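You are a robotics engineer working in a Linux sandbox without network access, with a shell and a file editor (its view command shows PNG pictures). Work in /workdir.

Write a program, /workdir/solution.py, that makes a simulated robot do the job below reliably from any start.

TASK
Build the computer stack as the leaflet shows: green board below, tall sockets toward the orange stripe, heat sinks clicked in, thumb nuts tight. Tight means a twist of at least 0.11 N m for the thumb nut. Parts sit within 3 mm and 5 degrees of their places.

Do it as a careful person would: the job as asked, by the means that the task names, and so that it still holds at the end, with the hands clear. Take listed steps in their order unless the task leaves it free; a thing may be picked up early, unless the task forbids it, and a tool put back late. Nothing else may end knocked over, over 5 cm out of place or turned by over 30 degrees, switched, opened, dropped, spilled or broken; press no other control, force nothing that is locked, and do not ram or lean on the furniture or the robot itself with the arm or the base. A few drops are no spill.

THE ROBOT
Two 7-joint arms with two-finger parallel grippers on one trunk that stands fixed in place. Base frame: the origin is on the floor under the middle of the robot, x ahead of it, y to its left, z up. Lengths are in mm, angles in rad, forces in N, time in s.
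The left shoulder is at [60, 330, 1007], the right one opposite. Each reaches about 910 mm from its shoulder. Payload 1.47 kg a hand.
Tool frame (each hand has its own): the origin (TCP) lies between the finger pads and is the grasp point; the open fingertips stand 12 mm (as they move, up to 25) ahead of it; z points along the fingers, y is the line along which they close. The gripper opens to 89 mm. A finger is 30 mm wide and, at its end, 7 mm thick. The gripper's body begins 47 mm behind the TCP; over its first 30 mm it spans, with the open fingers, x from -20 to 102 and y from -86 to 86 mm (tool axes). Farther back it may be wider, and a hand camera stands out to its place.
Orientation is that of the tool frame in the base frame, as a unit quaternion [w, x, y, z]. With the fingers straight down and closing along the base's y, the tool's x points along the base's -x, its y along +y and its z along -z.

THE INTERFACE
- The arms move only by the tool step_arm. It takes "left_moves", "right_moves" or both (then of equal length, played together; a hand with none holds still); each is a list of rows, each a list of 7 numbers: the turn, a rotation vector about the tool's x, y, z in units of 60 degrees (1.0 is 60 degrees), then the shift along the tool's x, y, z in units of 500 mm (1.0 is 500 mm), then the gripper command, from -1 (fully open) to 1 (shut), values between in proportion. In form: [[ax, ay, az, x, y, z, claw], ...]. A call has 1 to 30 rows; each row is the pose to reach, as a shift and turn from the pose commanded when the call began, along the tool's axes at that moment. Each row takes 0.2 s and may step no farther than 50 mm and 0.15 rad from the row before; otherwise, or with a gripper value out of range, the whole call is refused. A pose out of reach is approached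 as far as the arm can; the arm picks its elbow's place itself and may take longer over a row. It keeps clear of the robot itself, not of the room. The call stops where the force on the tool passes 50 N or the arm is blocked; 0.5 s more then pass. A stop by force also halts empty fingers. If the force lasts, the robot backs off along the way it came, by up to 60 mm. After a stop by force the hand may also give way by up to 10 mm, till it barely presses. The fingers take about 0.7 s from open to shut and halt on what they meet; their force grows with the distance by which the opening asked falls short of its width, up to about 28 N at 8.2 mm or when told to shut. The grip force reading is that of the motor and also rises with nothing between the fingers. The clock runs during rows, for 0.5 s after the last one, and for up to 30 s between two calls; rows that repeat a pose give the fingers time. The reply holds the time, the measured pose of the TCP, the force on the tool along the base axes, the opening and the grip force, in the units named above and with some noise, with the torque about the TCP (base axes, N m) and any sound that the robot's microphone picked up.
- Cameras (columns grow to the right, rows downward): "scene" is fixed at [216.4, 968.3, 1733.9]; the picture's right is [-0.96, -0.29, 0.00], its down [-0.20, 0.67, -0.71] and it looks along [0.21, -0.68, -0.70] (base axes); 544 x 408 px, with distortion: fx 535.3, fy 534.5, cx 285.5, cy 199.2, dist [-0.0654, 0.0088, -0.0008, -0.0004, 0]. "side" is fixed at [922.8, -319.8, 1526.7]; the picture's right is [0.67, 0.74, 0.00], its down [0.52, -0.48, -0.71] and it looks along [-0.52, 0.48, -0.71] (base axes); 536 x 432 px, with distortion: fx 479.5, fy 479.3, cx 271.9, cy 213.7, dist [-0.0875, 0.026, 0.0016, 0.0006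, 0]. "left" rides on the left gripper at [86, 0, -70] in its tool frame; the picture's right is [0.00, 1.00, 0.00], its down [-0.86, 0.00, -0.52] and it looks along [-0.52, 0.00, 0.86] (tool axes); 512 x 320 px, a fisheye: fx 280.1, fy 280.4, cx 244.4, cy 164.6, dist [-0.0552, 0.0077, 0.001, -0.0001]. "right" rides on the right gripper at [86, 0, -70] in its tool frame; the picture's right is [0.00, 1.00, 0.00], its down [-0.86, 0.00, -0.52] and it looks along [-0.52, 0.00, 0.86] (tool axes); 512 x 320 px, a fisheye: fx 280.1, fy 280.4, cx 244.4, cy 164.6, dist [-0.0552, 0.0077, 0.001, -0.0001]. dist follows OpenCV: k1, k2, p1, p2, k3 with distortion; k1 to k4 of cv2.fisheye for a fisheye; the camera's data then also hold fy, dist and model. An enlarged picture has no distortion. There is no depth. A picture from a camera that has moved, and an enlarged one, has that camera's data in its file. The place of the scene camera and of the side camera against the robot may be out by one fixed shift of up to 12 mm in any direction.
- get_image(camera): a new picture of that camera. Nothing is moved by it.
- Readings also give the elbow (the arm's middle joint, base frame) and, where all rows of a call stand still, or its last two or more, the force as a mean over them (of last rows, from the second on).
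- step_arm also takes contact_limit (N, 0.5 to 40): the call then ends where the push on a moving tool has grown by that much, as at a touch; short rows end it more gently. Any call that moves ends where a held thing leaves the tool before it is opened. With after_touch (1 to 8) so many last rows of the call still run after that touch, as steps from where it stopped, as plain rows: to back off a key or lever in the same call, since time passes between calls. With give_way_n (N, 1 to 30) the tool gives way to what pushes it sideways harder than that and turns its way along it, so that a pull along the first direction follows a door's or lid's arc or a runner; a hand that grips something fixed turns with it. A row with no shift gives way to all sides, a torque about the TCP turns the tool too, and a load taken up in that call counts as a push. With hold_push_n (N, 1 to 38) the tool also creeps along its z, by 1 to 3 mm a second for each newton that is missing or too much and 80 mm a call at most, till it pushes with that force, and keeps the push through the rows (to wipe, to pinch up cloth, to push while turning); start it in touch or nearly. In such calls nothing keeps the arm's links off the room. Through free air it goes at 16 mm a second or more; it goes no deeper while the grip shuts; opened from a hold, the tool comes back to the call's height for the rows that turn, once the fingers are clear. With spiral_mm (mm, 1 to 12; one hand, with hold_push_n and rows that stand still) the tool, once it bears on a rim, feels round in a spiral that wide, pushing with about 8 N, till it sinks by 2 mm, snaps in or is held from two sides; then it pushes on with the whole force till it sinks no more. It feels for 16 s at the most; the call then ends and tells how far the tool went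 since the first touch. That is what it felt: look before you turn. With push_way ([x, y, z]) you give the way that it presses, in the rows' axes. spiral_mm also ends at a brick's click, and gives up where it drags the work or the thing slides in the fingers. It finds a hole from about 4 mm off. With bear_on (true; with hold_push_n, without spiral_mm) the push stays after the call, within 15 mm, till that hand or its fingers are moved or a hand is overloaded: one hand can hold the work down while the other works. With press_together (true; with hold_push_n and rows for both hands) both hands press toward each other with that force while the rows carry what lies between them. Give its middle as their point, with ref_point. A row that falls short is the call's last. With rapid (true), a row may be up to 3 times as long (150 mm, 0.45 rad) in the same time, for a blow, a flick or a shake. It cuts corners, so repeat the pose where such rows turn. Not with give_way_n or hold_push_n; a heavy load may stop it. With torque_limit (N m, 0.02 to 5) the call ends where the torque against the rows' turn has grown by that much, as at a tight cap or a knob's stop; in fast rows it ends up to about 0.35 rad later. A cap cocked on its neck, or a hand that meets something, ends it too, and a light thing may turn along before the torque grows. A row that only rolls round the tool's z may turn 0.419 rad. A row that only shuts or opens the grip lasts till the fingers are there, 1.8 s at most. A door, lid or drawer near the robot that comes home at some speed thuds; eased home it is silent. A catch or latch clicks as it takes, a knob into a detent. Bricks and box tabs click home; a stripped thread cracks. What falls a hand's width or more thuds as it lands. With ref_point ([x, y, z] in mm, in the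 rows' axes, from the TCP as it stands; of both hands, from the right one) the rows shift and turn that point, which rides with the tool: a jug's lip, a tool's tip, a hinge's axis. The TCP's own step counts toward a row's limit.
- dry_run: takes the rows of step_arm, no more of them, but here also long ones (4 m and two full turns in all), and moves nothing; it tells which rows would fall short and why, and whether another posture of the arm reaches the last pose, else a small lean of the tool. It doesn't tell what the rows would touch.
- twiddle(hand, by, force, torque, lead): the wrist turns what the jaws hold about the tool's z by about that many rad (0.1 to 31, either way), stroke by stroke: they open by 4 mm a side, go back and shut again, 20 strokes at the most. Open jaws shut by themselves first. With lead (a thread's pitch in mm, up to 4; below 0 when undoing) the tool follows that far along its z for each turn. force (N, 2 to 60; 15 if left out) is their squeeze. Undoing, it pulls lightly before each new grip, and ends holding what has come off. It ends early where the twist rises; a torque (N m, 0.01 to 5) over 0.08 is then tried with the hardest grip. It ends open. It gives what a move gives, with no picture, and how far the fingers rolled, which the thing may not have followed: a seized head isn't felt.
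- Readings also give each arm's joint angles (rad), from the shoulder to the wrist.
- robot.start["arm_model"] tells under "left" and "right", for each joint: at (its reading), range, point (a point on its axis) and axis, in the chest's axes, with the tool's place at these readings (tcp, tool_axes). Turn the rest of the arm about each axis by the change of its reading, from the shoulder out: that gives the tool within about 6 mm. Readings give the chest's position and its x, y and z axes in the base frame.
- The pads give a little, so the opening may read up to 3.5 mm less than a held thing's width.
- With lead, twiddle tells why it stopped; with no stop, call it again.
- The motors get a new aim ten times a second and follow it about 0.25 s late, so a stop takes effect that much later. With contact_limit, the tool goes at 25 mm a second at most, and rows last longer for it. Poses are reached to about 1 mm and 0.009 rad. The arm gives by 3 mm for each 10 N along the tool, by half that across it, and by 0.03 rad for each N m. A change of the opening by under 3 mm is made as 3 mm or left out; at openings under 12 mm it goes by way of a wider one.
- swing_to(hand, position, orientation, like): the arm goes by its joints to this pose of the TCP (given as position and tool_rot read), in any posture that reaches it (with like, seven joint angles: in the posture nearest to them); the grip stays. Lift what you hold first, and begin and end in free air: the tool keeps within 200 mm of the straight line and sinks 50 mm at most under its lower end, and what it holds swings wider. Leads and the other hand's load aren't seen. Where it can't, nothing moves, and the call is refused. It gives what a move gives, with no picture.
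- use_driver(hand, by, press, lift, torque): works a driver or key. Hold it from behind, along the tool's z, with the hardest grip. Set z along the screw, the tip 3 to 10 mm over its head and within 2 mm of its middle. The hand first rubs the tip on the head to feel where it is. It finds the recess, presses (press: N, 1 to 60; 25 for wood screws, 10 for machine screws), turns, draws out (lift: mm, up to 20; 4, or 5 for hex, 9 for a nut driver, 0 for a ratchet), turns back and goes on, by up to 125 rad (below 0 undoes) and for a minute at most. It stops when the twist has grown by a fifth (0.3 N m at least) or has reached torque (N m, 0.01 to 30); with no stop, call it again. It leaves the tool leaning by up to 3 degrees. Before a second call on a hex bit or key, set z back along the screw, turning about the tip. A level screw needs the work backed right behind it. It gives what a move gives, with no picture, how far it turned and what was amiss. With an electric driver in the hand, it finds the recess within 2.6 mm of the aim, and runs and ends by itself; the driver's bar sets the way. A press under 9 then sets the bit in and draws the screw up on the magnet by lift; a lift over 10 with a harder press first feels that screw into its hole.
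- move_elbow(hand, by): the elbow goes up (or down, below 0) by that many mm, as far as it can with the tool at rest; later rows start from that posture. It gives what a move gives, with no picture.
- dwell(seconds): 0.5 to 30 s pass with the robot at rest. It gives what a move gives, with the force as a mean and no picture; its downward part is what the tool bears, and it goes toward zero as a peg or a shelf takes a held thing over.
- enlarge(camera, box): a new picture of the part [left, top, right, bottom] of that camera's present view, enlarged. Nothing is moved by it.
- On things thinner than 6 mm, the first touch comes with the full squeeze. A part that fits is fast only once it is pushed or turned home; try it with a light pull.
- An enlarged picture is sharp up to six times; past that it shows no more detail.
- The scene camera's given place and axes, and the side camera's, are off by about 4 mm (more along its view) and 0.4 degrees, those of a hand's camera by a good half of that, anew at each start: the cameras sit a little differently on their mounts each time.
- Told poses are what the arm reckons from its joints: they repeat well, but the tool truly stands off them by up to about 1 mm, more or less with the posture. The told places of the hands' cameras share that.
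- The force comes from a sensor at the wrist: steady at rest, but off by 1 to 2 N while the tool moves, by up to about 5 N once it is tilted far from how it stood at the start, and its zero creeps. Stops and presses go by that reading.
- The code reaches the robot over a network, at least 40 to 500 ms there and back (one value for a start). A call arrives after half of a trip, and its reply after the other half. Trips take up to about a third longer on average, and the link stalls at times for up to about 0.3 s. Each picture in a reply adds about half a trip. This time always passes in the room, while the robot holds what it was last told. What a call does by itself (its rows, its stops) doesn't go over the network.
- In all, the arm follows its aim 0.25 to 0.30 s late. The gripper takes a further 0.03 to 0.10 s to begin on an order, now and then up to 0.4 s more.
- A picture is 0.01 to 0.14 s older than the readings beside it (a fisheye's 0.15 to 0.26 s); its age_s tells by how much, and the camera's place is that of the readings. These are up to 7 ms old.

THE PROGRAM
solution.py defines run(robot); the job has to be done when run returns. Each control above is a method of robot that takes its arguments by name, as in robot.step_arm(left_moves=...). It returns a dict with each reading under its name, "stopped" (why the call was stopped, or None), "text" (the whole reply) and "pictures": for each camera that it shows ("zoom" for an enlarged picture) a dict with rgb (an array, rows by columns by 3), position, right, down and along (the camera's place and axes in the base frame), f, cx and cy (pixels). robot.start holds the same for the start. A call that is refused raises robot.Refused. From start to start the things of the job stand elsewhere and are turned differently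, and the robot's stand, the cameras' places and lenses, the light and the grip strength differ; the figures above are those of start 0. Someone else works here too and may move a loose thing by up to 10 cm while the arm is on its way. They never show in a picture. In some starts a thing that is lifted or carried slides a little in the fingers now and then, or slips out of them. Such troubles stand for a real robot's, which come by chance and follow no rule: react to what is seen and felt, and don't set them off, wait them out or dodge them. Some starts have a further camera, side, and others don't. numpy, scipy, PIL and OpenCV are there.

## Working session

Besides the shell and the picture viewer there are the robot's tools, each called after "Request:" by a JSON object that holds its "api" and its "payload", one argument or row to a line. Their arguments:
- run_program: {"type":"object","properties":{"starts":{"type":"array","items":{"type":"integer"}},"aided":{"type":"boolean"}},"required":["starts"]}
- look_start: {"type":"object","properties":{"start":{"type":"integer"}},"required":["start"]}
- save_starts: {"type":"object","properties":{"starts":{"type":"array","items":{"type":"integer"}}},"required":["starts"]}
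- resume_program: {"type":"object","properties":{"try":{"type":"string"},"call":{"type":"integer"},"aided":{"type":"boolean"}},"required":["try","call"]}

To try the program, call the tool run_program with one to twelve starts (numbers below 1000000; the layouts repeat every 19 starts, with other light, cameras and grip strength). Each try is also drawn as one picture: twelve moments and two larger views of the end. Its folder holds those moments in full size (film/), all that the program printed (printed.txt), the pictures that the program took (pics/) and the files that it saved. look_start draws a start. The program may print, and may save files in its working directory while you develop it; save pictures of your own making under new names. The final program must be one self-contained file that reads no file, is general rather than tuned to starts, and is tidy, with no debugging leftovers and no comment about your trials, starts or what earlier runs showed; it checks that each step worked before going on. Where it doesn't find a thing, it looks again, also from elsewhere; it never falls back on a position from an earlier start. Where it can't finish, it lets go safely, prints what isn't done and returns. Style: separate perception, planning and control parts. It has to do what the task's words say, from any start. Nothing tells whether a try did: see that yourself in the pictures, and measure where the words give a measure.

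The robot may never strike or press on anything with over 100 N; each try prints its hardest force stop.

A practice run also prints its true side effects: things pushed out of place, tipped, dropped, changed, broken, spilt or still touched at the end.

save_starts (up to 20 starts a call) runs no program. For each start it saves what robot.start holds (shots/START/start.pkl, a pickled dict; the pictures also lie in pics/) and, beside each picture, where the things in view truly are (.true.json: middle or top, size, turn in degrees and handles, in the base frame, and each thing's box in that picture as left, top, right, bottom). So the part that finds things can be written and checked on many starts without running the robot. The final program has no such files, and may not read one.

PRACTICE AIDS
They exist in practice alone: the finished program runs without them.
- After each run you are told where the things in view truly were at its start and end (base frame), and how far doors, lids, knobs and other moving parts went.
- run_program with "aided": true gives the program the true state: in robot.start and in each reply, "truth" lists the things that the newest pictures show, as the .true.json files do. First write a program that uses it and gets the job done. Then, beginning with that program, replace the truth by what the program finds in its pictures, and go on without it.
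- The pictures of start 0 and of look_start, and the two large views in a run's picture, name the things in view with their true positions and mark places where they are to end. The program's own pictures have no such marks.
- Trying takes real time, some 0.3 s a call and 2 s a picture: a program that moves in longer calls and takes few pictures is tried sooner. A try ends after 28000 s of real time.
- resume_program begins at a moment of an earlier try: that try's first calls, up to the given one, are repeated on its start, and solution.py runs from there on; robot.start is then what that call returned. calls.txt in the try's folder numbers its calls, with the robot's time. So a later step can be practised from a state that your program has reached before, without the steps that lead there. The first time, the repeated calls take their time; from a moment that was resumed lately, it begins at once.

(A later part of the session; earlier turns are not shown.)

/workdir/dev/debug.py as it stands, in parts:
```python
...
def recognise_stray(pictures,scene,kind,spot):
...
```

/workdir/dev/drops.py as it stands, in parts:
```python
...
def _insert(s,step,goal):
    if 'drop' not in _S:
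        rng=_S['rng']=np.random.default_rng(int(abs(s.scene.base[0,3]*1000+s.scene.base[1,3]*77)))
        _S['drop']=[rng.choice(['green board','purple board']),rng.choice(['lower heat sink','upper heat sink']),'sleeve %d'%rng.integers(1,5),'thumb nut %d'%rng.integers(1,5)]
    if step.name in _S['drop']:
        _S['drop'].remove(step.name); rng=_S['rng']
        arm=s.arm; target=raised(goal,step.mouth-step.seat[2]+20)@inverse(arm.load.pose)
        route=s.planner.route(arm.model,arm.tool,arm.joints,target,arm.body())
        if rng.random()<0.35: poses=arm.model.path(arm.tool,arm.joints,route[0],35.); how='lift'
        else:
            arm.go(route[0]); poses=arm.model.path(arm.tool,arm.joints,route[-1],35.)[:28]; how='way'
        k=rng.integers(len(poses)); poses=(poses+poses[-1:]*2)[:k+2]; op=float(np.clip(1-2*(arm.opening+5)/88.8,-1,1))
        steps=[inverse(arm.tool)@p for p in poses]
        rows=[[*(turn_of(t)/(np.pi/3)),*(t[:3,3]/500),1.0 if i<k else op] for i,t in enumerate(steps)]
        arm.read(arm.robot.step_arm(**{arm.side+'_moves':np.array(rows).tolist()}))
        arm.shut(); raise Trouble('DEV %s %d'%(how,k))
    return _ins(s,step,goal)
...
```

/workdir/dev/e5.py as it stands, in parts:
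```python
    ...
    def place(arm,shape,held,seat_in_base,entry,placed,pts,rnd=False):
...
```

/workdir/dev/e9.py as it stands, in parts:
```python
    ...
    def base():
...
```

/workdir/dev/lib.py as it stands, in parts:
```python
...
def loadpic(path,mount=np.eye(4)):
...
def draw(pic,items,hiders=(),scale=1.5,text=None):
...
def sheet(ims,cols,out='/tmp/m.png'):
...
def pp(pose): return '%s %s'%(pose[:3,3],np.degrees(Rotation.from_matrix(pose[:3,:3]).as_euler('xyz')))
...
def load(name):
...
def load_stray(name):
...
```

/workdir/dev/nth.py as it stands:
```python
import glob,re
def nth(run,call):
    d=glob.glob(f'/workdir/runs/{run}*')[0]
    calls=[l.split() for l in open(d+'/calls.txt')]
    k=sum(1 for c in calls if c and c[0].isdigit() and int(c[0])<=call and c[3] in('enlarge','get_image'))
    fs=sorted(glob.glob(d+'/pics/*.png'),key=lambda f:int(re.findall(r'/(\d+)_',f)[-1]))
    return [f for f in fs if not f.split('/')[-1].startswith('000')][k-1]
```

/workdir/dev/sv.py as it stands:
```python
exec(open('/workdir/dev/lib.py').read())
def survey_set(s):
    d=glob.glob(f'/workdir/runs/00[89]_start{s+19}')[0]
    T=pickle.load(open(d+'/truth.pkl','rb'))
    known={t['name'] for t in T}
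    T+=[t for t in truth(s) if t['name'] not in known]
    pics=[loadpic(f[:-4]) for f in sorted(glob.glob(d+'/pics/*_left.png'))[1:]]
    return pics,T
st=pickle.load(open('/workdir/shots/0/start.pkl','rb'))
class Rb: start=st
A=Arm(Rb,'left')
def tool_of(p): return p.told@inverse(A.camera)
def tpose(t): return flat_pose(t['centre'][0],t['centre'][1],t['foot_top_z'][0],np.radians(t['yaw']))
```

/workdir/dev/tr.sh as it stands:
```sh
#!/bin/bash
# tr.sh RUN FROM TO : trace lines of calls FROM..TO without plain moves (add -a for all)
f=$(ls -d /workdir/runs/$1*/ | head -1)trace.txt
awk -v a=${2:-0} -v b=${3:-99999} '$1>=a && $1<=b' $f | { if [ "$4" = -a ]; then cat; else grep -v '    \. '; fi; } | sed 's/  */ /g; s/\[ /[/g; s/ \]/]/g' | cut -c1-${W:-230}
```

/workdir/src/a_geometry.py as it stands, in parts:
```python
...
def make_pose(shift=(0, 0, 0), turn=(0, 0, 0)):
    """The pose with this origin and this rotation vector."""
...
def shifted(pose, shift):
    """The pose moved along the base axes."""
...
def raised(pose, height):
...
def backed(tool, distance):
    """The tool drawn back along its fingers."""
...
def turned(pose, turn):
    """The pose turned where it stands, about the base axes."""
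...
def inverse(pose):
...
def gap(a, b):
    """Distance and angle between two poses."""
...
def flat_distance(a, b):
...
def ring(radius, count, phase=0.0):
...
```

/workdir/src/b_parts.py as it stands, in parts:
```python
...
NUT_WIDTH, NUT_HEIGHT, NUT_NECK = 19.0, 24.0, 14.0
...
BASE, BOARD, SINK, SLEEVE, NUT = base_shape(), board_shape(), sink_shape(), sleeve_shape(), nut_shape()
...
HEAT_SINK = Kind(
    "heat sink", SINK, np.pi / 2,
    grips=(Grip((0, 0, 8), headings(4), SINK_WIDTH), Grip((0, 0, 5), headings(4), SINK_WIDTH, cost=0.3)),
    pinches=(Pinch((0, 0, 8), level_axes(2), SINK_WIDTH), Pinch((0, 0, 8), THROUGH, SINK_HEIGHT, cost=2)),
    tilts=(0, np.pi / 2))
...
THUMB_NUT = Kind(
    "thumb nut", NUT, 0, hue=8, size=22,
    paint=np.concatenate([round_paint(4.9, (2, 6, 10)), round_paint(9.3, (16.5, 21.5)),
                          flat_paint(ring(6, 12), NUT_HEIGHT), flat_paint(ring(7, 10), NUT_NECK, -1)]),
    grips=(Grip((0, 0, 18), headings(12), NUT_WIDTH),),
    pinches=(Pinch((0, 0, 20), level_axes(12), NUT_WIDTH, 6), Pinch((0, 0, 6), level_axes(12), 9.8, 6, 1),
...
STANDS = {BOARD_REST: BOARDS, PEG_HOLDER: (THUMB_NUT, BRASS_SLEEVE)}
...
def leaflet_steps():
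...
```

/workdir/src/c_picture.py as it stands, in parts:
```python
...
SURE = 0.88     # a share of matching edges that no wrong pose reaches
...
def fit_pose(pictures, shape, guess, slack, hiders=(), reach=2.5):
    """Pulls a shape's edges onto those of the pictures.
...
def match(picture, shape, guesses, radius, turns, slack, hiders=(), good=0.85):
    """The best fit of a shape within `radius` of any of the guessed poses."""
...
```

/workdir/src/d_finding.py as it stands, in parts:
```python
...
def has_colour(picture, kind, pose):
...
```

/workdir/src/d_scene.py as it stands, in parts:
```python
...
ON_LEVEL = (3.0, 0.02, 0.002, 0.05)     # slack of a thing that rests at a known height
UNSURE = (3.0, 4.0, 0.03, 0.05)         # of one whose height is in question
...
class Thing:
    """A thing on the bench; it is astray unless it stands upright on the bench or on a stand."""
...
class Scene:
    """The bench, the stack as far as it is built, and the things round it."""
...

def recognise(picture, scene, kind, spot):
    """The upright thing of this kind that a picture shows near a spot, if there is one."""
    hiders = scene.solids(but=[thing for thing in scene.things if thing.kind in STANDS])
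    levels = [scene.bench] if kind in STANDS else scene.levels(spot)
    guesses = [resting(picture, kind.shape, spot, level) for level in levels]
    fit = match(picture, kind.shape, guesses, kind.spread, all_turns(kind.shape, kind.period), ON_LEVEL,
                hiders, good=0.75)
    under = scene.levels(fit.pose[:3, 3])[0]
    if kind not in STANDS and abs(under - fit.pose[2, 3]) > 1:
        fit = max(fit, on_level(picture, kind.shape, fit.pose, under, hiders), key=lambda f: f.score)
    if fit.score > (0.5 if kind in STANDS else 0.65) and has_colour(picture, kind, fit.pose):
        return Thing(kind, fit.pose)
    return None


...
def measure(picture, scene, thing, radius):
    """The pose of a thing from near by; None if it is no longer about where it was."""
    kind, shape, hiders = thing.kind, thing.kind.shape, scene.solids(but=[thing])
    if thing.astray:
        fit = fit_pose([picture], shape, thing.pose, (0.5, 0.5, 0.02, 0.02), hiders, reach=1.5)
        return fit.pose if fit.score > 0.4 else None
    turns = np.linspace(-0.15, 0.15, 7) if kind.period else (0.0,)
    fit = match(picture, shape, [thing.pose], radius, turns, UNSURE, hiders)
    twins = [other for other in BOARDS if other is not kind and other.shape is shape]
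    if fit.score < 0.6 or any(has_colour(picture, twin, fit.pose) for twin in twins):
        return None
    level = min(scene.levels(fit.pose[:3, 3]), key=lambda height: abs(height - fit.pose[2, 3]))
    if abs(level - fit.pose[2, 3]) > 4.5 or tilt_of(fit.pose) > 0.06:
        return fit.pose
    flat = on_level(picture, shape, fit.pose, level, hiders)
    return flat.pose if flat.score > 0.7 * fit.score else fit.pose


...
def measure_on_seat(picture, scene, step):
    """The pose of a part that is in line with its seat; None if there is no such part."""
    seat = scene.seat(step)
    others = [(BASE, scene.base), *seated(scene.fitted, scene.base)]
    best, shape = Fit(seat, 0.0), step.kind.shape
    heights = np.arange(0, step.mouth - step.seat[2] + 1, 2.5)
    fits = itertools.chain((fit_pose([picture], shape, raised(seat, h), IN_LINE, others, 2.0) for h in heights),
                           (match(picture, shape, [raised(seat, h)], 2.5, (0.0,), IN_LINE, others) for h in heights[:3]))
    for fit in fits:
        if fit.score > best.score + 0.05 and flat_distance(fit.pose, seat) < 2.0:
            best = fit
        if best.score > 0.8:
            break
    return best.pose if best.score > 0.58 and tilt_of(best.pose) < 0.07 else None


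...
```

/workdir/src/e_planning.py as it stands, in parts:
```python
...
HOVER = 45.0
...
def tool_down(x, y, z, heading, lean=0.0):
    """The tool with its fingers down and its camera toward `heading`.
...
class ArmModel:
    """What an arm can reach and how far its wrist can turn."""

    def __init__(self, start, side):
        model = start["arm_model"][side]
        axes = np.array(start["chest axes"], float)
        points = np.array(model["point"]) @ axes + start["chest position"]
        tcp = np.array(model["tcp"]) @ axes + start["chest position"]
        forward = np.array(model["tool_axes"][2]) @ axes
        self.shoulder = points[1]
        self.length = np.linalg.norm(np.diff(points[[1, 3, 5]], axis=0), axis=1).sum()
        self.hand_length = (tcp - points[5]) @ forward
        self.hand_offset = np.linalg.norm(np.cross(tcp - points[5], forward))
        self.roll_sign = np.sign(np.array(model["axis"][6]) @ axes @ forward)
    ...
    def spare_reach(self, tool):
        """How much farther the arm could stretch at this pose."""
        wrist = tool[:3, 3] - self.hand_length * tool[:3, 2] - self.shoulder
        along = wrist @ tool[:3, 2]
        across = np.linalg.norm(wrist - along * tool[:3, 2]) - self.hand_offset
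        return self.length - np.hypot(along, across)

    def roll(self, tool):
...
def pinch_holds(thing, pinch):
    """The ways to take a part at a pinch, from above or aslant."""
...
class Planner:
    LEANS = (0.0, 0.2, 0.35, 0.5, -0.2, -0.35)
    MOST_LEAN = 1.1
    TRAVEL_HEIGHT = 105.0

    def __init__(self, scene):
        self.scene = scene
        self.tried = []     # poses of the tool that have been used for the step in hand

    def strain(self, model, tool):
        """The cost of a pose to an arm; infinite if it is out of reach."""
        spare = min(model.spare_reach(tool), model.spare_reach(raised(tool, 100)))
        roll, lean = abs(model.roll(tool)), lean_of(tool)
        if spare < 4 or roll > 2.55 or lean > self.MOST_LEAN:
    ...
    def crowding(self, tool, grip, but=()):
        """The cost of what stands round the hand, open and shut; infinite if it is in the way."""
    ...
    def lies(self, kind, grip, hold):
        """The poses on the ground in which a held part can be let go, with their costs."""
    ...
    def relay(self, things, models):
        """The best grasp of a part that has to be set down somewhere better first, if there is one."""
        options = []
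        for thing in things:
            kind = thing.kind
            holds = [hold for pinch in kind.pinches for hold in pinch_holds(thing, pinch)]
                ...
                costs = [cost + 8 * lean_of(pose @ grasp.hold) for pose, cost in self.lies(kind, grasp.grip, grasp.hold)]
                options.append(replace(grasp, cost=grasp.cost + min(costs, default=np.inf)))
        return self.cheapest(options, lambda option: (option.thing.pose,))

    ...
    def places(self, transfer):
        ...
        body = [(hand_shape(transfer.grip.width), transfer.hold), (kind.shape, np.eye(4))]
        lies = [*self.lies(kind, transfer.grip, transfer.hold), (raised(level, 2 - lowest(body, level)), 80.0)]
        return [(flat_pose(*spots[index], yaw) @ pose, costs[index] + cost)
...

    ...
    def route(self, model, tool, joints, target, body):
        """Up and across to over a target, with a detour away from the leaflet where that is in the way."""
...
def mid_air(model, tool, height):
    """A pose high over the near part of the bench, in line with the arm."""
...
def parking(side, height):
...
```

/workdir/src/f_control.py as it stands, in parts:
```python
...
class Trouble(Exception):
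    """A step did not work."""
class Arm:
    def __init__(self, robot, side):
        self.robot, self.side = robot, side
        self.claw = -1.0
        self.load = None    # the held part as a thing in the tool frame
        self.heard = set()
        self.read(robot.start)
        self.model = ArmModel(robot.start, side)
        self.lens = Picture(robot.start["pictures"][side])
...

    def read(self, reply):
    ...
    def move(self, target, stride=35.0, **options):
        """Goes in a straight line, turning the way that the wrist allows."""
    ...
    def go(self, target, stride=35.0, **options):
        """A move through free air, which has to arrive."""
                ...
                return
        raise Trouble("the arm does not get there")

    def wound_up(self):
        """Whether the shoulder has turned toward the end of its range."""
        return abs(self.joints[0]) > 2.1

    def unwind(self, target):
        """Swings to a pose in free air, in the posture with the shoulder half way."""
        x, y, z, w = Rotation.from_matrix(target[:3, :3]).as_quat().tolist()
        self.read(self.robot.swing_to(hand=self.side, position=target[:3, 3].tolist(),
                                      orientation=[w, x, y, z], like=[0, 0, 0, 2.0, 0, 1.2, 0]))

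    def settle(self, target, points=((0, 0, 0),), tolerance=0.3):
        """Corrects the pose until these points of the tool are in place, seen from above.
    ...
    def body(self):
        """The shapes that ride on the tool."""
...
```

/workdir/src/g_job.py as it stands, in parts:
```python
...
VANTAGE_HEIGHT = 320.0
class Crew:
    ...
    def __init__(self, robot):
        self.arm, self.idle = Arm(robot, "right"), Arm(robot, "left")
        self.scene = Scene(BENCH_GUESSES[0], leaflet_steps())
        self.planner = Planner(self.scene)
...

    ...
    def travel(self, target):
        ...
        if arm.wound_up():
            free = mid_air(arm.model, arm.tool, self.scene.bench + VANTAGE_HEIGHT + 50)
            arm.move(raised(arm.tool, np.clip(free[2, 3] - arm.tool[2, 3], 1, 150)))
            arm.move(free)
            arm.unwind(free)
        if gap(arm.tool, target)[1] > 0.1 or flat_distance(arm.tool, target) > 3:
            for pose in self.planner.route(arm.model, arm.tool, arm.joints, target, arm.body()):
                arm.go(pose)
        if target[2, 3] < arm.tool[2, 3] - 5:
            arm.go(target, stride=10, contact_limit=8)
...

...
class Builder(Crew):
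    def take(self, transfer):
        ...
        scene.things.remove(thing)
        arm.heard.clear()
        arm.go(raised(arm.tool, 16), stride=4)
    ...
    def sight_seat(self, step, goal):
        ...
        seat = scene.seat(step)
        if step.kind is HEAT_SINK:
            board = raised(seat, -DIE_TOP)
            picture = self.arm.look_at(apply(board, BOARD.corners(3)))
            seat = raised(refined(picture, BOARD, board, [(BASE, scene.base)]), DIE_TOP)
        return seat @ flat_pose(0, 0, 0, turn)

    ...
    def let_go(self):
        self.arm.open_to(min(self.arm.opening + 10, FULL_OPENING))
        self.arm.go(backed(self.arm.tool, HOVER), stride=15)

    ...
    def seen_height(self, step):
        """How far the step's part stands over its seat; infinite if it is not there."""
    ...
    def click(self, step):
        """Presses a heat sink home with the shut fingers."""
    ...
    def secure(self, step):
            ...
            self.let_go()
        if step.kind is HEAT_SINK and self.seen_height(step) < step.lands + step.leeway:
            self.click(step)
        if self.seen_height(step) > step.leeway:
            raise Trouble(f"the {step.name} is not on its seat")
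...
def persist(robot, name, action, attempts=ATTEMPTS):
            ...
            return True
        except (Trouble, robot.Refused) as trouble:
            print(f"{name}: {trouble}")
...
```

View /tmp/m.png

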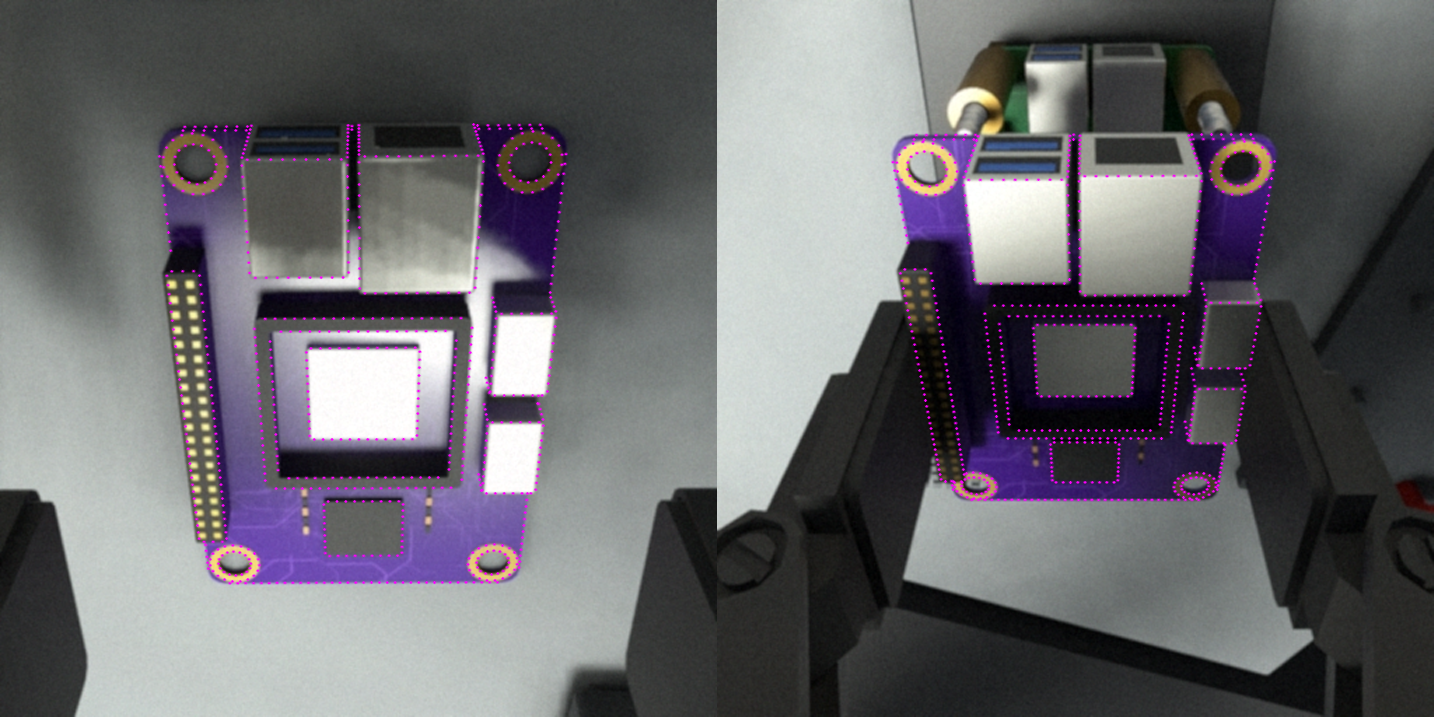

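```bash
cd /workdir; cat runs/029_start24/printed.txt; W=170 dev/tr.sh 029_start24 520 800 | grep -v "BASE\|STACK\|NUT\|SINK\|fit_pose\|REST\|HOLDER\|> free\|> overl\|seen_h\|!! bring\|> look\|> survey\|contact_limit': 8" | head -70
```

```text
lower heat sink: DEV lift 0
sleeve 3: DEV lift 0
purple board: DEV way 4
purple board: the part is no longer where it was in the fingers
purple board: stopped in row 5 (left hand): the held thing left the tool; the commanded pose is now the measured one
thumb nut 3: DEV way 2
elbow 989.1 2.499
 521 845.8 > put_down
 521 845.8 > redirect 
 521 845.8 < redirect L cost 11.5 tip (0, 0, 0) at [450.8 133.1 797.8][-170.97 -0.22 -77.97] -> [580.48 -28.99 766.35][-179.81 -15.45 -59.89]
 526 858.7 l step 16 {'contact_limit': 3} [580.7 -28.8 776.3] F [0.8 0.5 0.] Tz -0.05 w 57.6 q -2.0 -0.8 2.5/-1.1 e1184 
 527 861.1 l step 15 {'contact_limit': 2.5} [580.6 -28.8 770.2] F [1.2 0. 0.9] Tz -0.07 w 58.0 q -2.0 -0.8 2.5/-1.1 e1182 stopped in row 8 (left hand): TOUCH 
 537 875.5 match BOARD 0.73 [579.5 -26.79 740.53][-0.05 -0.31 -59.97] d [10.88 -20.25 0.] 3.2s
 552 897.7 < survey purple [579. -27. 741.]; board [395. 199. 741.]; peg ho [421. -113. 741.]; thumb [401. -141. 749.]; thumb [444. -133. 749.]; thumb [357. -149. 749.]; 
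 552 897.7 > next_transfer purple board 
 552 897.7 < next_transfer L cost 3.9 tip (0, 0, 1.8) at [579.45 -26.67 763.45][179.95 -0.31 -59.97] -> [428.2 32.78 817.05][180. 0. 26.38]
 552 897.7 > take 
 558 908.1 match BOARD 0.70 [577.2 -23.49 741.59][-0.29 0.6 -59.86] d [-2.3 3.3 1.06] 0.2s
 560 912.5 l step 5 {'contact_limit': 5} [577.3 -22.5 763.2] F [0.9 -0.4 0.4] Tz -0.04 w 68.8 q -2.0 -1.0 2.4/-0.9 e1141 
 564 918.1 > insert purple board 
 568 925.8 > check_load
 569 925.8 match BOARD 0.64 [429.99 33.58 826.15][-0.58 -0.63 26.23] d [1.25 0.44 1.22] 0.2s
 569 925.8 match BOARD 0.53 [427. 31.69 822.78][-0.87 0.74 26.96] d [-1.74 -1.44 0.85] 0.5s
 569 925.8 match BOARD 0.47 [423.63 29.02 819.67][-0.28 0.68 26.44] d [-5.1 -4.12 0.74] 0.4s
 569 925.8 match BOARD 0.36 [428.73 30.71 816.67][-0.24 -1.13 26.05] d [-0.01 -2.43 0.74] 0.5s
 569 925.8 match BOARD 0.35 [423.71 34.34 812.94][0.21 -0.86 26.32] d [-5.03 1.2 0.01] 0.5s
 569 925.8 match BOARD 0.51 [432.8 34.88 824.79][-0.3 -7.25 26.43] d [4.06 1.74 -0.13] 0.4s
 569 925.8 match BOARD 0.45 [429.77 33.28 825.71][-1.71 6.39 23.69] d [1.04 0.14 0.78] 0.4s
 569 925.8 match BOARD 0.41 [434.45 35.37 824.68][0.56 -13.8 28.75] d [5.71 2.24 -0.25] 0.4s
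 569 925.8 match BOARD 0.35 [429.55 33.64 824.96][-0.15 12.21 26.43] d [0.81 0.51 0.04] 0.4s
 569 925.8 !! check_load the part is no longer where it was in the fingers
 569 925.8 !! insert the part is no longer where it was in the fingers
 569 925.8 > take_stock purple board
 569 925.8 > put_down
 569 925.8 > redirect 
 569 925.8 < redirect L cost 10.4 tip (0, 0, 0) at [429.7 33.2 848.7][-179.68 -0.66 25.76] -> [538.84 110.6 764.29][-179.56 -0.36 -0.57]
 574 942.8 l step 16 {'contact_limit': 3} [538.9 110.5 774.1] F [0.9 0.1 -0.3] Tz -0.02 w 57.6 q -1.8 -0.8 2.1/-0.1 e1192 
 575 945.9 l step 15 {'contact_limit': 2.5} [538.9 110.3 764.9] F [0.9 0.1 0.2] Tz -0.03 w 57.6 q -1.8 -0.8 2.1/-0.1 e1187 stopped in row 12 (left hand): TOUCH 
 584 954.9 match BOARD 0.33 [426.85 32.68 793.6][-2.11 -0.76 26.38] d [-0.84 0.48 -0.53] 0.4s
 584 954.9 match BOARD 0.32 [427.24 32.12 795.15][-2.23 -0.81 26.41] d [-0.44 -0.09 -1.48] 0.4s
 590 965.7 match BOARD 0.81 [540.98 112.26 740.53][0.12 -0.05 -0.2] d [19.97 -2.23 0.] 1.1s
 602 980.5 < survey purple [541. 112. 741.]; board [396. 199. 741.]; peg ho [419. -110. 741.]; thumb [357. -145. 749.]; thumb [400. -137. 749.]; thumb [488. -121. 749.]; 
 602 980.5 > bring purple board
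 602 980.5 > next_transfer purple board 
 602 980.5 < next_transfer L cost 9.5 tip (0, 0, 1.8) at [533.71 112.23 767.31][-179.88 -20.11 -0.24] -> [421.2 28.98 820.91][180. -20.05 26.48]
 602 980.5 > take 
 606 989.3 match BOARD 0.91 [540.51 110.91 742.99][-0.22 -0.12 -0.29] d [-0.46 -1.35 2.46] 0.1s
 608 993.6 l step 5 {'contact_limit': 5} [533. 111. 769.9] F [0.9 0.6 -0.3] Tz -0.06 w 68.8 q -1.6 -0.7 2.2/-0.3 e1207 
 611 997.5 > insert purple board 
 613 1000.9 l step 5 [421.6 29. 872.5] F [0.6 0.2 0.2] Tz -0.02 w 0.0 q -0.9 -0.9 1.6/0.7 e1185 stopped in row 5 (left hand): the held thing left the tool 
 613 1000.9 !! insert stopped in row 5 (left hand): the held thing left the tool; the commanded pose is now the measured one
 613 1000.9 > take_stock purple board
 621 1009.9 match BOARD 0.31 [429.97 33.49 794.23][0.03 0.32 26.26] d [2.25 1.28 0.11] 0.4s
 621 1009.9 match BOARD 0.31 [427.54 32.07 795.82][-1.94 -1.17 26.41] d [-0.18 -0.15 -0.8] 0.4s
 621 1009.9 match BOARD 0.31 [428.48 31.67 799.62][0.1 -0.52 26.48] d [0.76 -0.54 0.49] 0.4s
 655 1075.2 l swin 0 {'position': [450.5956508274396, 244.95506582382922, 1110.5225433526011], 'orientation': [6.088030022429126e-17, 0.9942507548572943, -0.1070767783681
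 668 1098.6 < survey board [394. 200. 741.]; peg ho [418. -110. 741.]; thumb [487. -123. 749.]; thumb [443. -130. 749.]; thumb [400. -138. 749.]; thumb [357. -146. 749.];
 668 1098.6 > find_stray purple board 
 681 1124.6 stray purple board [421.6 29. 755.52] [412.74 120.65 754.97][-176.64 -5.7 3.56] 11.5s
 681 1124.6 > bring purple board
 681 1124.6 > next_transfer purple board 
 681 1124.6 < next_transfer L cost 60.1 tip (-25, 0, 0.8) at [383.61 117.91 768.05][-173.3 -59.99 -1.92] -> 
 681 1124.6 > take 
 690 1159.1 l step 5 {'contact_limit': 5} [382.8 116.1 767.9] F [0. 1.5 -1.] Tz -0.21 w 69.6 q -1.1 -0.5 2.1/3.0 e1251 
 694 1164.6 > put_down
 694 1164.6 > redirect 
 694 1164.6 < redirect L cost 53.6 tip (0, 0, 0) at [382.8 116.9 784.3][-174.72 -59.72 -0.92] -> [578.65 3.22 806.54][-179.49 51.17 90.99]
 700 1180.7 l step 16 {'contact_limit': 3} [578.4 3.8 816.1] F [-0.3 0.2 -0.2] Tz 0.03 w 58.0 q -0.8 1.6 1.4/2.4 e993 
 701 1184.5 l step 15 {'contact_limit': 2.5} [579.1 3.2 805.1] F [-0.3 0.6 0.8] Tz 0.05 w 58.0 q -0.8 1.6 1.4/2.3 e989 stopped in row 15 (left hand): TOUCH 
 710 1195.5 match BOARD 0.81 [578.99 15.44 740.52][0.01 -0.09 -89.88] d [-1.24 -21.69 0.] 1.1s
 724 1214.5 < survey purple [579. 15. 741.]; board [393. 201. 741.]; peg ho [417. -110. 741.]; thumb [356. -146. 749.]; thumb [487. -121. 749.]; thumb [443. -129. 749.]; 
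 724 1214.5 > next_transfer purple board 
 724 1214.5 < next_transfer L cost 5.4 tip (0, 0, 1.8) at [578.99 15.47 763.45][179.99 0.09 90.12] -> [427.72 32.21 817.05][180. 0. -153.51]
 724 1214.5 > take 
 728 1223.2 match BOARD 0.89 [579.05 16.49 739.7][-0.31 0. -89.93] d [0.06 1.05 -0.82] 0.2s
 730 1227.7 l step 5 {'contact_limit': 5} [579. 16.6 763.6] F [0.7 -0.2 0.] Tz 0.0 w 68.8 q -0.3 1.3 1.3/2.7 e1083 
 733 1231.7 > insert purple board 
```

```bash
cd /workdir; W=260 dev/tr.sh 029_start21 330 480 | grep -v "BASE\|STACK\|NUT\|SINK\|fit_pose\|REST\|HOLDER\|> free\|> overl\|seen_h\|!! bring\|> look\|contact_limit': 8" | head -40; ls runs/029_start21/*.pkl | tr '\n' ' '; cat > /tmp/a.py <<'E'
exec(open('/workdir/dev/lib.py').read())
st=pickle.load(open('/workdir/shots/6/start.pkl','rb')); m=ArmModel(st,'left'); print(m.shoulder,m.length,m.hand_length,m.hand_offset)
p=make_pose((249,84,930),Rotation.from_euler('xyz',[-180,-51.57,-54.17],degrees=True).as_rotvec()); print(m.length-m.spare_reach(p),p[:3,3]-m.hand_length*p[:3,2])
p=make_pose((249,84,870),Rotation.from_euler('xyz',[-180,-51.57,-54.17],degrees=True).as_rotvec()); print(m.length-m.spare_reach(p),p[:3,3]-m.hand_length*p[:3,2])
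p=parking('left',1060); print(m.length-m.spare_reach(p))
p=tool_down(300,330,800,0); print(m.length-m.spare_reach(p))
E
python3 /tmp/a.py
```

```text
 365 599.2 < survey board [380. 208. 741.]; peg ho [353. -117. 741.]; thumb [328. -140. 749.]; thumb [416. -142. 749.]; thumb [372. -141. 749.]; heat s [525. -140. 749.]; thumb [284. -137. 749.]
 365 599.2 > find_stray purple board 
 375 621.4 stray purple board [455.3 57.3 755.82] [468.43 140.1 755.23][177.49 -2.44 -6.98] 2.7s
 375 621.4 > bring purple board
 375 621.4 > next_transfer purple board 
 375 621.4 < next_transfer None
 375 621.4 > take_stock purple board
 383 639.2 match BOARD 0.37 [458.28 58.55 795.89][0.48 -1.41 -21.03] d [1.57 0.17 1.47] 0.4s
 383 639.2 match BOARD 0.37 [458.75 58.22 796.77][0.26 -1.47 -21.05] d [2.04 -0.16 -0.15] 0.4s
 383 639.2 match BOARD 0.40 [456.54 58.87 798.11][-0.87 -0.26 -20.71] d [-0.17 0.49 -1.32] 0.4s
 384 646.4 > survey
 420 712.6 < survey board [379. 207. 741.]; peg ho [351. -117. 741.]; thumb [415. -141. 749.]; thumb [372. -140. 749.]; thumb [284. -137. 749.]; thumb [328. -139. 749.]; heat s [525. -148. 741.]
 420 712.6 > find_stray purple board 
 432 737.3 stray purple board [431.4 48.8 755.82] [468.41 139.98 755.42][177.13 -2.34 -6.97] 10.9s
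 432 737.3 > bring purple board
 432 737.3 > next_transfer purple board 
 432 737.3 < next_transfer None
 432 737.3 > take_stock purple board
 440 763.1 match BOARD 0.39 [456.43 58.7 792.92][-0.4 -0.31 -20.9] d [-0.05 0.57 -1.5] 0.4s
 440 763.1 match BOARD 0.40 [458.63 58.2 796.75][0.54 -1.3 -20.91] d [2.15 0.07 -0.18] 0.4s
 440 763.1 match BOARD 0.37 [457.58 58.67 800.23][-0.02 0.28 -21.03] d [1.09 0.54 0.81] 0.4s
 441 770.6 > survey
 477 840.6 < survey board [379. 201. 741.]; peg ho [350. -117. 741.]; thumb [415. -141. 749.]; thumb [283. -138. 749.]; thumb [327. -139. 749.]; thumb [371. -140. 749.]; heat s [525. -148. 741.]
 477 840.6 > find_stray purple board 
runs/029_start21/state_137.pkl runs/029_start21/state_151.pkl runs/029_start21/state_208.pkl runs/029_start21/state_238.pkl runs/029_start21/state_268.pkl runs/029_start21/state_299.pkl runs/029_start21/state_316.pkl runs/029_start21/state_375.pkl runs/029_start21/state_432.pkl runs/029_start21/state_492.pkl runs/029_start21/state_546.pkl runs/029_start21/state_615.pkl runs/029_start21/state_70.pkl runs/029_start21/state_97.pkl runs/029_start21/stray_375.pkl runs/029_start21/stray_432.pkl runs/029_start21/stray_492.pkl runs/029_start21/stray_546.pkl runs/029_start21/stray_603.pkl runs/029_start21/stray_615.pkl runs/029_start21/stray_674.pkl [  59.87  330.12 1006.9 ] 648.9301911810412 246.76068999371057 75.93897630262995
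72.05054170664437 [ 135.84  240.72 1083.38]
82.01164024901902 [ 135.84  240.72 1023.38]
371.6709635832596
168.96222699519979
```

```bash
cd /workdir; cat dev/plan.py; cat > /tmp/a.py <<'E'
exec(open('/workdir/dev/lib.py').read())
pics,sc,kind,spot=load_stray('/workdir/runs/029_start21/stray_375.pkl')
th=recognise_stray(pics,sc,kind,spot); sc.things.append(th); print(pp(th.pose),pp(sc.base),[(t.kind.name,pp(t.pose)) for t in sc.things if t.kind in STANDS])
sheet([draw(p,[th.solid],scale=.75) for p in pics],4)
st=pickle.load(open('/workdir/shots/2/start.pkl','rb')); ms=[ArmModel(st,s) for s in('left','right')]
P=Planner(sc)
import collections
for pinch in kind.pinches:
    c=collections.Counter()
    for g,h,cost in pinch_holds(th,pinch):
        c['holds']+=1; tool=th.pose@h
        if min(P.strain(m,tool) for m in ms)<np.inf:
            c['reach']+=1; free=P.crowding(tool,g,[th])<np.inf; lie=bool(list(P.lies(kind,g,h))); c['free']+=free; c['lie']+=lie; c['both']+=free and lie
    print(pinch.point,dict(c))
E
python3 /tmp/a.py
```

```text
exec(open('/workdir/dev/sv.py').read())
import time,sys
KM={'green circuit board':GREEN_BOARD,'purple circuit board':PURPLE_BOARD,'brass sleeve':BRASS_SLEEVE,'thumb nut':THUMB_NUT,'heat sink':HEAT_SINK,'board rest':BOARD_REST,'peg holder':PEG_HOLDER}
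def true_scene(s):
    pics,T=survey_set(s); st=pickle.load(open(f'/workdir/shots/{s}/start.pkl','rb'))
    sc=Scene(740.,leaflet_steps()); M=[ArmModel(st,'left'),ArmModel(st,'right')]
    for t in T:
        if t['name'] in KM: k=KM[t['name']]; sc.things.append(Thing(k,tpose(t)))
        elif 'base' in t['name']: sc.base=tpose(t)
        elif 'leaflet' in t['name']: sc.leaflet=tpose(t)@flat_pose(0,-96.5,0)@make_pose(turn=(LEAFLET_SLOPE,0,0))
    for p in pics: p.hand=[(hand_shape(88.8),tool_of(p))]
    sc.overviews=[Overview(p,740.) for p in pics]
    return sc,M
if __name__=='__main__':
  for s in map(int,sys.argv[1:] or range(19)):
    sc,M=true_scene(s); P=Planner(sc)
    out=[]; t0=time.time(); nv=[len(P.views_round(m,sc.base[:3,3],CALIBRATION_VIEWS)) for m in M]
    for step in leaflet_steps():
        r=P.fitting(step,M)
        if r is None: out.append('NONE  '); th=(sc.of_kind(step.kind)+[None])[0]
        else:
            th=r.thing; lean=np.arccos(-r.hold[2,2].clip(-1,1)); out.append('%s%.1f%s%s'%('L' if r.model.shoulder[1]>0 else 'R',r.cost,'/%.0f'%np.degrees(lean) if lean>.01 else '  ','s' if r.grip.tip[0] else ''))
            if r.model is not M[0]: M.reverse()
        if th: sc.things.remove(th)
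        sc.fitted.append(step)
    print('%2d'%s,nv,*out,'%.1fs'%(time.time()-t0))
[468.43 140.1  755.23] [177.49  -2.44  -6.98] [456.56  58.   740.82] [  0.     0.   -20.79] [('board rest', '[379.96 207.95 740.82] [ 0.03  0.01 91.93]'), ('peg holder', '[ 353.05 -116.59  740.82] [-0.    0.08 88.66]')]
(-25, 0, 0.8) {'holds': 180, 'reach': 141, 'free': 0, 'lie': 28, 'both': 0}
(0, 0, 0.8) {'holds': 184, 'reach': 142, 'free': np.int64(5), 'lie': 21, 'both': 0}
(25, 0, 0.8) {'holds': 182, 'reach': 138, 'free': np.int64(30), 'lie': 3, 'both': 0}
(0, 24, 4.85) {}
(0, -23, 3.7) {}
(37, 0, 7.9) {}
(35, -7.5, 14.5) {}
```

View /tmp/m.png

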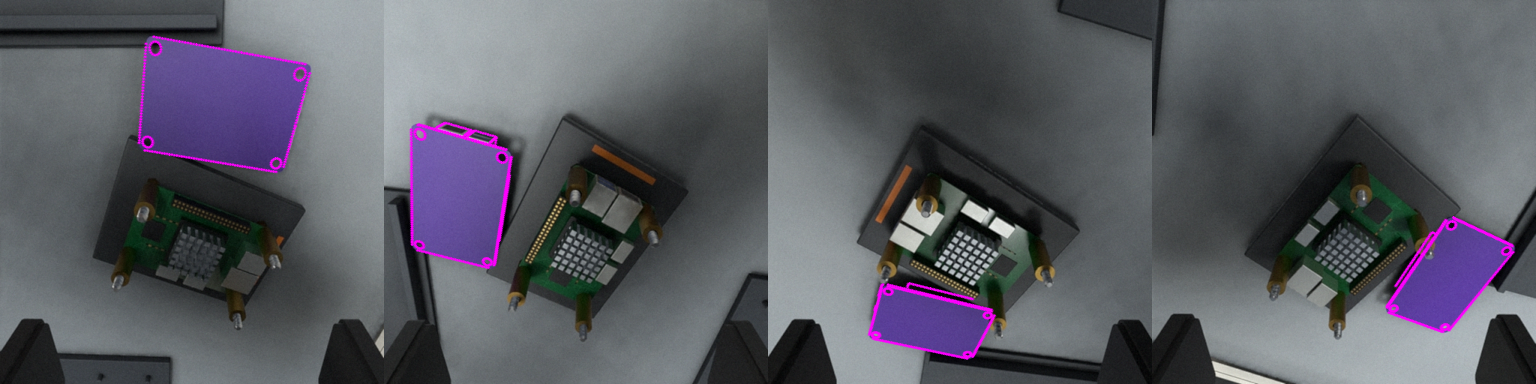

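```bash
cd /workdir; python3 - <<'E'
import re
def sub(f,a,b,n=1):
    s=open(f).read(); assert s.count(a)>=1,(f,a); open(f,'w').write(s.replace(a,b) if n==0 else s.replace(a,b,n))
# planning
sub('src/e_planning.py','''    """What an arm can reach and how far its wrist can turn."""

''','''    """What an arm can reach and how far its wrist can turn."""

    FOLDED = 120.0

''')
sub('src/e_planning.py','''        """How much farther the arm could stretch at this pose."""
        wrist = tool[:3, 3] - self.hand_length * tool[:3, 2] - self.shoulder
        along = wrist @ tool[:3, 2]
        across = np.linalg.norm(wrist - along * tool[:3, 2]) - self.hand_offset
        return self.length - np.hypot(along, across)
''','''        """How much farther the arm could stretch, fold up or come toward the trunk at this pose."""
        wrist = tool[:3, 3] - self.hand_length * tool[:3, 2] - self.shoulder
        along = wrist @ tool[:3, 2]
        stretch = np.hypot(along, np.linalg.norm(wrist - along * tool[:3, 2]) - self.hand_offset)
        return min(self.length - stretch, stretch - self.FOLDED, wrist[0] - 90, tool[0, 3] - 190)
''')
sub('src/e_planning.py','''grasp.cost + min(costs, default=np.inf)))''','''grasp.cost + min(costs, default=self.AS_HELD)))''')
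sub('src/e_planning.py','''level)), 80.0)]''','''level)), self.AS_HELD)]''')
sub('src/e_planning.py','''    TRAVEL_HEIGHT = 105.0
''','''    TRAVEL_HEIGHT = 105.0
    AS_HELD = 90.0      # the cost of setting a part down no nearer to upright
''')
# scene
sub('src/d_scene.py','''best.score > 0.58 and''','''best.score > 0.76 and''')
sub('src/d_scene.py','''                hiders, good=0.75)
    under''','''                hiders, good=0.75 if kind.period else SURE)
    under''')
sub('src/d_scene.py','''    if fit.score > (0.5 if kind in STANDS else 0.65) and has_colour(picture, kind, fit.pose):
        return Thing(kind, fit.pose)
    return None
''','''    if fit.score < (0.5 if kind in STANDS else 0.65) or on_its_head(picture, kind, fit, hiders):
        return None
    return Thing(kind, fit.pose) if has_colour(picture, kind, fit.pose) else None
''')
sub('src/d_scene.py','''def recognise(picture, scene, kind, spot):''','''def on_its_head(picture, kind, fit, hiders):
    """Whether a nut that seems upright fits better upside down, with its head in the same place."""
    if kind is not THUMB_NUT or fit.score > SURE:
        return False
    upturned = fit.pose @ make_pose((0, 0, NUT_NECK + NUT_HEIGHT), (np.pi, 0, 0))
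    return match(picture, NUT, [upturned], 4.0, (0.0,), UNSURE, hiders).score > fit.score


def recognise(picture, scene, kind, spot):''')
sub('src/d_scene.py','''    if fit.score < 0.6 or any(has_colour(picture, twin, fit.pose) for twin in twins):
        return None
''','''    if fit.score < 0.6 or on_its_head(picture, kind, fit, hiders):
        return None
    if any(has_colour(picture, twin, fit.pose) for twin in twins):
        return None
''')
# control
sub('src/f_control.py','''    def __init__(self, robot, side):
        self.robot, self.side = robot, side
        self.claw = -1.0
        self.load = None    # the held part as a thing in the tool frame
        self.heard = set()
''','''    def __init__(self, robot, side, heard):
        self.robot, self.side, self.heard = robot, side, heard
        self.claw = -1.0
        self.load = None    # the held part as a thing in the tool frame
        self.stuck = False
''')
sub('src/f_control.py','''                return
        raise Trouble("the arm does not get there")

    def wound_up(self):
        """Whether the shoulder has turned toward the end of its range."""
        return abs(self.joints[0]) > 2.1

    def unwind(self, target):
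        """Swings to a pose in free air, in the posture with the shoulder half way."""
        x, y, z, w = Rotation.from_matrix(target[:3, :3]).as_quat().tolist()
        self.read(self.robot.swing_to(hand=self.side, position=target[:3, 3].tolist(),
                                      orientation=[w, x, y, z], like=[0, 0, 0, 2.0, 0, 1.2, 0]))
''','''                return
        self.stuck = True
        raise Trouble("the arm does not get there")

    def lift_elbow(self):
        """Brings the elbow back up if it has drifted to one side."""
        if abs(self.joints[2]) > 0.8:
            with contextlib.suppress(self.robot.Refused):
                self.read(self.robot.move_elbow(hand=self.side, by=150))

    def wound_up(self):
        """Whether the arm is stuck, or its shoulder has turned toward the end of its range."""
        return self.stuck or abs(self.joints[0]) > 2.1 or (self.load is None and abs(self.joints[2]) > 1.5)

    def unwind(self, target):
        """Goes up to a pose in free air, and there swings into the posture with the shoulder half way."""
        self.stuck = False
        self.move(raised(self.tool, np.clip(target[2, 3] - self.tool[2, 3], 1, 150)))
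        self.move(target)
        x, y, z, w = Rotation.from_matrix(target[:3, :3]).as_quat().tolist()
        with contextlib.suppress(self.robot.Refused):
            self.read(self.robot.swing_to(hand=self.side, position=target[:3, 3].tolist(),
                                          orientation=[w, x, y, z], like=[0, 0, 0, 2.0, 0, 1.2, 0]))
''')
sub('src/g_job.py','''        self.arm, self.idle = Arm(robot, "right"), Arm(robot, "left")
''','''        self.heard = set()
        self.arm, self.idle = Arm(robot, "right", self.heard), Arm(robot, "left", self.heard)
''')
sub('src/g_job.py','''            free = mid_air(arm.model, arm.tool, self.scene.bench + VANTAGE_HEIGHT + 50)
            arm.move(raised(arm.tool, np.clip(free[2, 3] - arm.tool[2, 3], 1, 150)))
            arm.move(free)
            arm.unwind(free)
        if gap(arm.tool, target)[1] > 0.1 or flat_distance(arm.tool, target) > 3:
            for pose in self.planner.route(arm.model, arm.tool, arm.joints, target, arm.body()):
                arm.go(pose)
''','''            arm.unwind(mid_air(arm.model, arm.tool, self.scene.bench + VANTAGE_HEIGHT + 50))
        if gap(arm.tool, target)[1] > 0.1 or flat_distance(arm.tool, target) > 3:
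            for pose in self.planner.route(arm.model, arm.tool, arm.joints, target, arm.body()):
                arm.go(pose)
            arm.lift_elbow()
''')
sub('src/g_job.py','arm.heard','self.heard',0)
sub('src/g_job.py','''        self.arm.go(backed(self.arm.tool, HOVER), stride=15)''','''        self.arm.move(backed(self.arm.tool, HOVER), stride=15)''')
sub('src/g_job.py','''        if step.kind is HEAT_SINK and self.seen_height(step) < step.lands + step.leeway:
            self.click(step)
''','''        if step.kind is HEAT_SINK:
            if self.seen_height(step) > step.lands + step.leeway:
                raise Trouble(f"the {step.name} is not in its frame")
            self.click(step)
''')
sub('src/g_job.py','''except (Trouble, robot.Refused) as trouble''','''except (Trouble, robot.Refused, ValueError, IndexError) as trouble''')
E
sed -n 1,40p src/a_geometry.py
cat > /tmp/a.py <<'E'
import glob,re,collections,numpy as np
out=collections.defaultdict(list)
for f in sorted(glob.glob('/workdir/runs/02[1-9]*/trace.txt')):
    ctx=None
    for l in open(f):
        if '> secure' in l: ctx='before' if 'sink' in l else None
        if '> click' in l: ctx='after'
        if '> take_stock' in l or '> bring' in l: ctx=None
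        if ctx and '< seen_height' in l: out[ctx].append(float(l.split()[-1]))
for k,v in out.items(): print(k,np.sort(v))
E
python3 /tmp/a.py
```

```text
"""Builds the computer stack: board, heat sink, sleeves, board, heat sink, thumb nuts.

Lengths are in mm, angles in rad, forces in N. Poses are 4 x 4 matrices.
"""
import functools
import itertools
import re
from dataclasses import dataclass, replace

import cv2
import numpy as np
from scipy.optimize import least_squares
from scipy.spatial import Delaunay
from scipy.spatial.transform import Rotation


# ======================================================================================
# Geometry
# ======================================================================================

def make_pose(shift=(0, 0, 0), turn=(0, 0, 0)):
    """The pose with this origin and this rotation vector."""
    pose = np.eye(4)
    pose[:3, :3] = cv2.Rodrigues(np.array(turn, float))[0]
    pose[:3, 3] = shift
    return pose


def flat_pose(x, y, z, yaw=0.0):
    return make_pose((x, y, z), (0, 0, yaw))


def shifted(pose, shift):
    """The pose moved along the base axes."""
    return make_pose(shift) @ pose


def raised(pose, height):
    return shifted(pose, (0, 0, height))

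before [-0.8 -0.7 -0.6 -0.   0.3  0.4  0.5  0.6  0.7  0.7  0.8  0.8  0.8  0.9
  0.9  0.9  0.9  0.9  1.   1.1  1.2  1.2  1.2  1.3  1.3  1.3  1.4  1.4
  1.4  1.5  1.5  1.5  1.6  1.6  1.6  1.7  1.7  1.8  1.8  1.8  1.9  2.1
  2.2  2.2  2.4  2.4  inf]
after [-0.5 -0.4 -0.4 -0.4 -0.3 -0.3 -0.2 -0.2 -0.2 -0.2 -0.1 -0.1  0.  -0.
 -0.  -0.   0.1  0.1  0.2  0.3  0.3  0.3  0.3  0.3  0.3  0.3  0.3  0.4
  0.4  0.4  0.4  0.4  0.5  0.6  0.7  0.8  0.8  0.9  1.1  1.2  1.2  inf]
```

```bash
cd /workdir; sed -i 's/^import functools/import contextlib\nimport functools/' src/a_geometry.py
python3 - <<'E'
def sub(f,a,b):
    s=open(f).read(); assert s.count(a)>=1,(f,a); open(f,'w').write(s.replace(a,b,1))
sub('src/g_job.py','''        if "snap" not in self.heard:
            raise Trouble(f"the {step.name} did not click")''','''        if "snap" not in self.heard and self.seen_height(step) > step.lands / 2:
            raise Trouble(f"the {step.name} did not click")''')
sub('dev/drops.py','''    if step.name in _S['drop']:''','''        _S['move']=[rng.choice([x.name for x in leaflet_steps()])]
    if step.name in _S['move']:
        _S['move'].remove(step.name); rng=_S['rng']; old=s.scene.base
        s.scene.base=shifted(turned(old,(0,0,rng.normal(0,.2))),(*ring(rng.uniform(15,100),1,rng.uniform(0,7))[0],0)); goal=s.scene.base@inverse(old)@goal
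        print(step.name,'DEV base belief moved',(s.scene.base-old)[:2,3])
    if step.name in _S['drop']:''')
E
cat > /tmp/a.py <<'E'
exec(open('/workdir/dev/lib.py').read()); exec(open('/workdir/dev/nth.py').read())
sc,arms=load(sorted(glob.glob('/workdir/runs/029_start25/state_*.pkl'))[-1]); mount=[a[1] for a in arms if a[0]=='left'][0]
S=Scene(740.42,[]); vars(S).update(sc)
for call,p in ((702,[452.26,37.25,740.42]),(728,[452.38,37.41,740.42]),(759,[451.69,44.47,740.42]),(767,[451.49,40.05,734.55]),(796,[452.14,40.63,735.4]),(827,[450.93,40.36,735.49])):
    pic=loadpic(nth('029_start25',call)[:-4],mount); f=fit_pose([pic],NUT,make_pose(p),ON_LEVEL,(),1.5)
    up=f.pose@make_pose((0,0,NUT_NECK+NUT_HEIGHT),(np.pi,0,0)); print(call,round(f.score,2),on_its_head(pic,THUMB_NUT,f,()),match(pic,NUT,[up],4.0,(0.0,),UNSURE,()).score)
mount=make_pose()
for call,p in ((372,[404.54,-159.31,740.42]),(403,[404.79,-159.16,740.42])):
    pic=loadpic(nth('023_start56',call)[:-4],mount); f=match(pic,NUT,[make_pose(p)],5,(0.,),ON_LEVEL)
    up=f.pose@make_pose((0,0,NUT_NECK+NUT_HEIGHT),(np.pi,0,0)); print(call,round(f.score,2),on_its_head(pic,THUMB_NUT,f,()),match(pic,NUT,[up],4.0,(0.0,),UNSURE,()).score)
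E
python3 /tmp/a.py; python3 dev/plan.py; dev/build.sh dev/drops.py
```

```text
702 0.7 True 0.9666666666666667
728 0.66 True 0.9521531100478469
759 0.66 True 0.9523809523809523
767 0.73 True 0.9903381642512077
796 0.74 True 0.9904306220095693
827 0.73 True 0.9951690821256038
372 0.95 False 0.5283018867924528
403 0.93 False 0.5801886792452831Traceback (most recent call last):
  File "/workdir/dev/plan.py", line 1, in <module>
    exec(open('/workdir/dev/sv.py').read())
    ~~~~^^^^^^^^^^^^^^^^^^^^^^^^^^^^^^^^^^^
  File "<string>", line 11, in <module>
TypeError: Arm.__init__() missing 1 required positional argument: 'heard'
```

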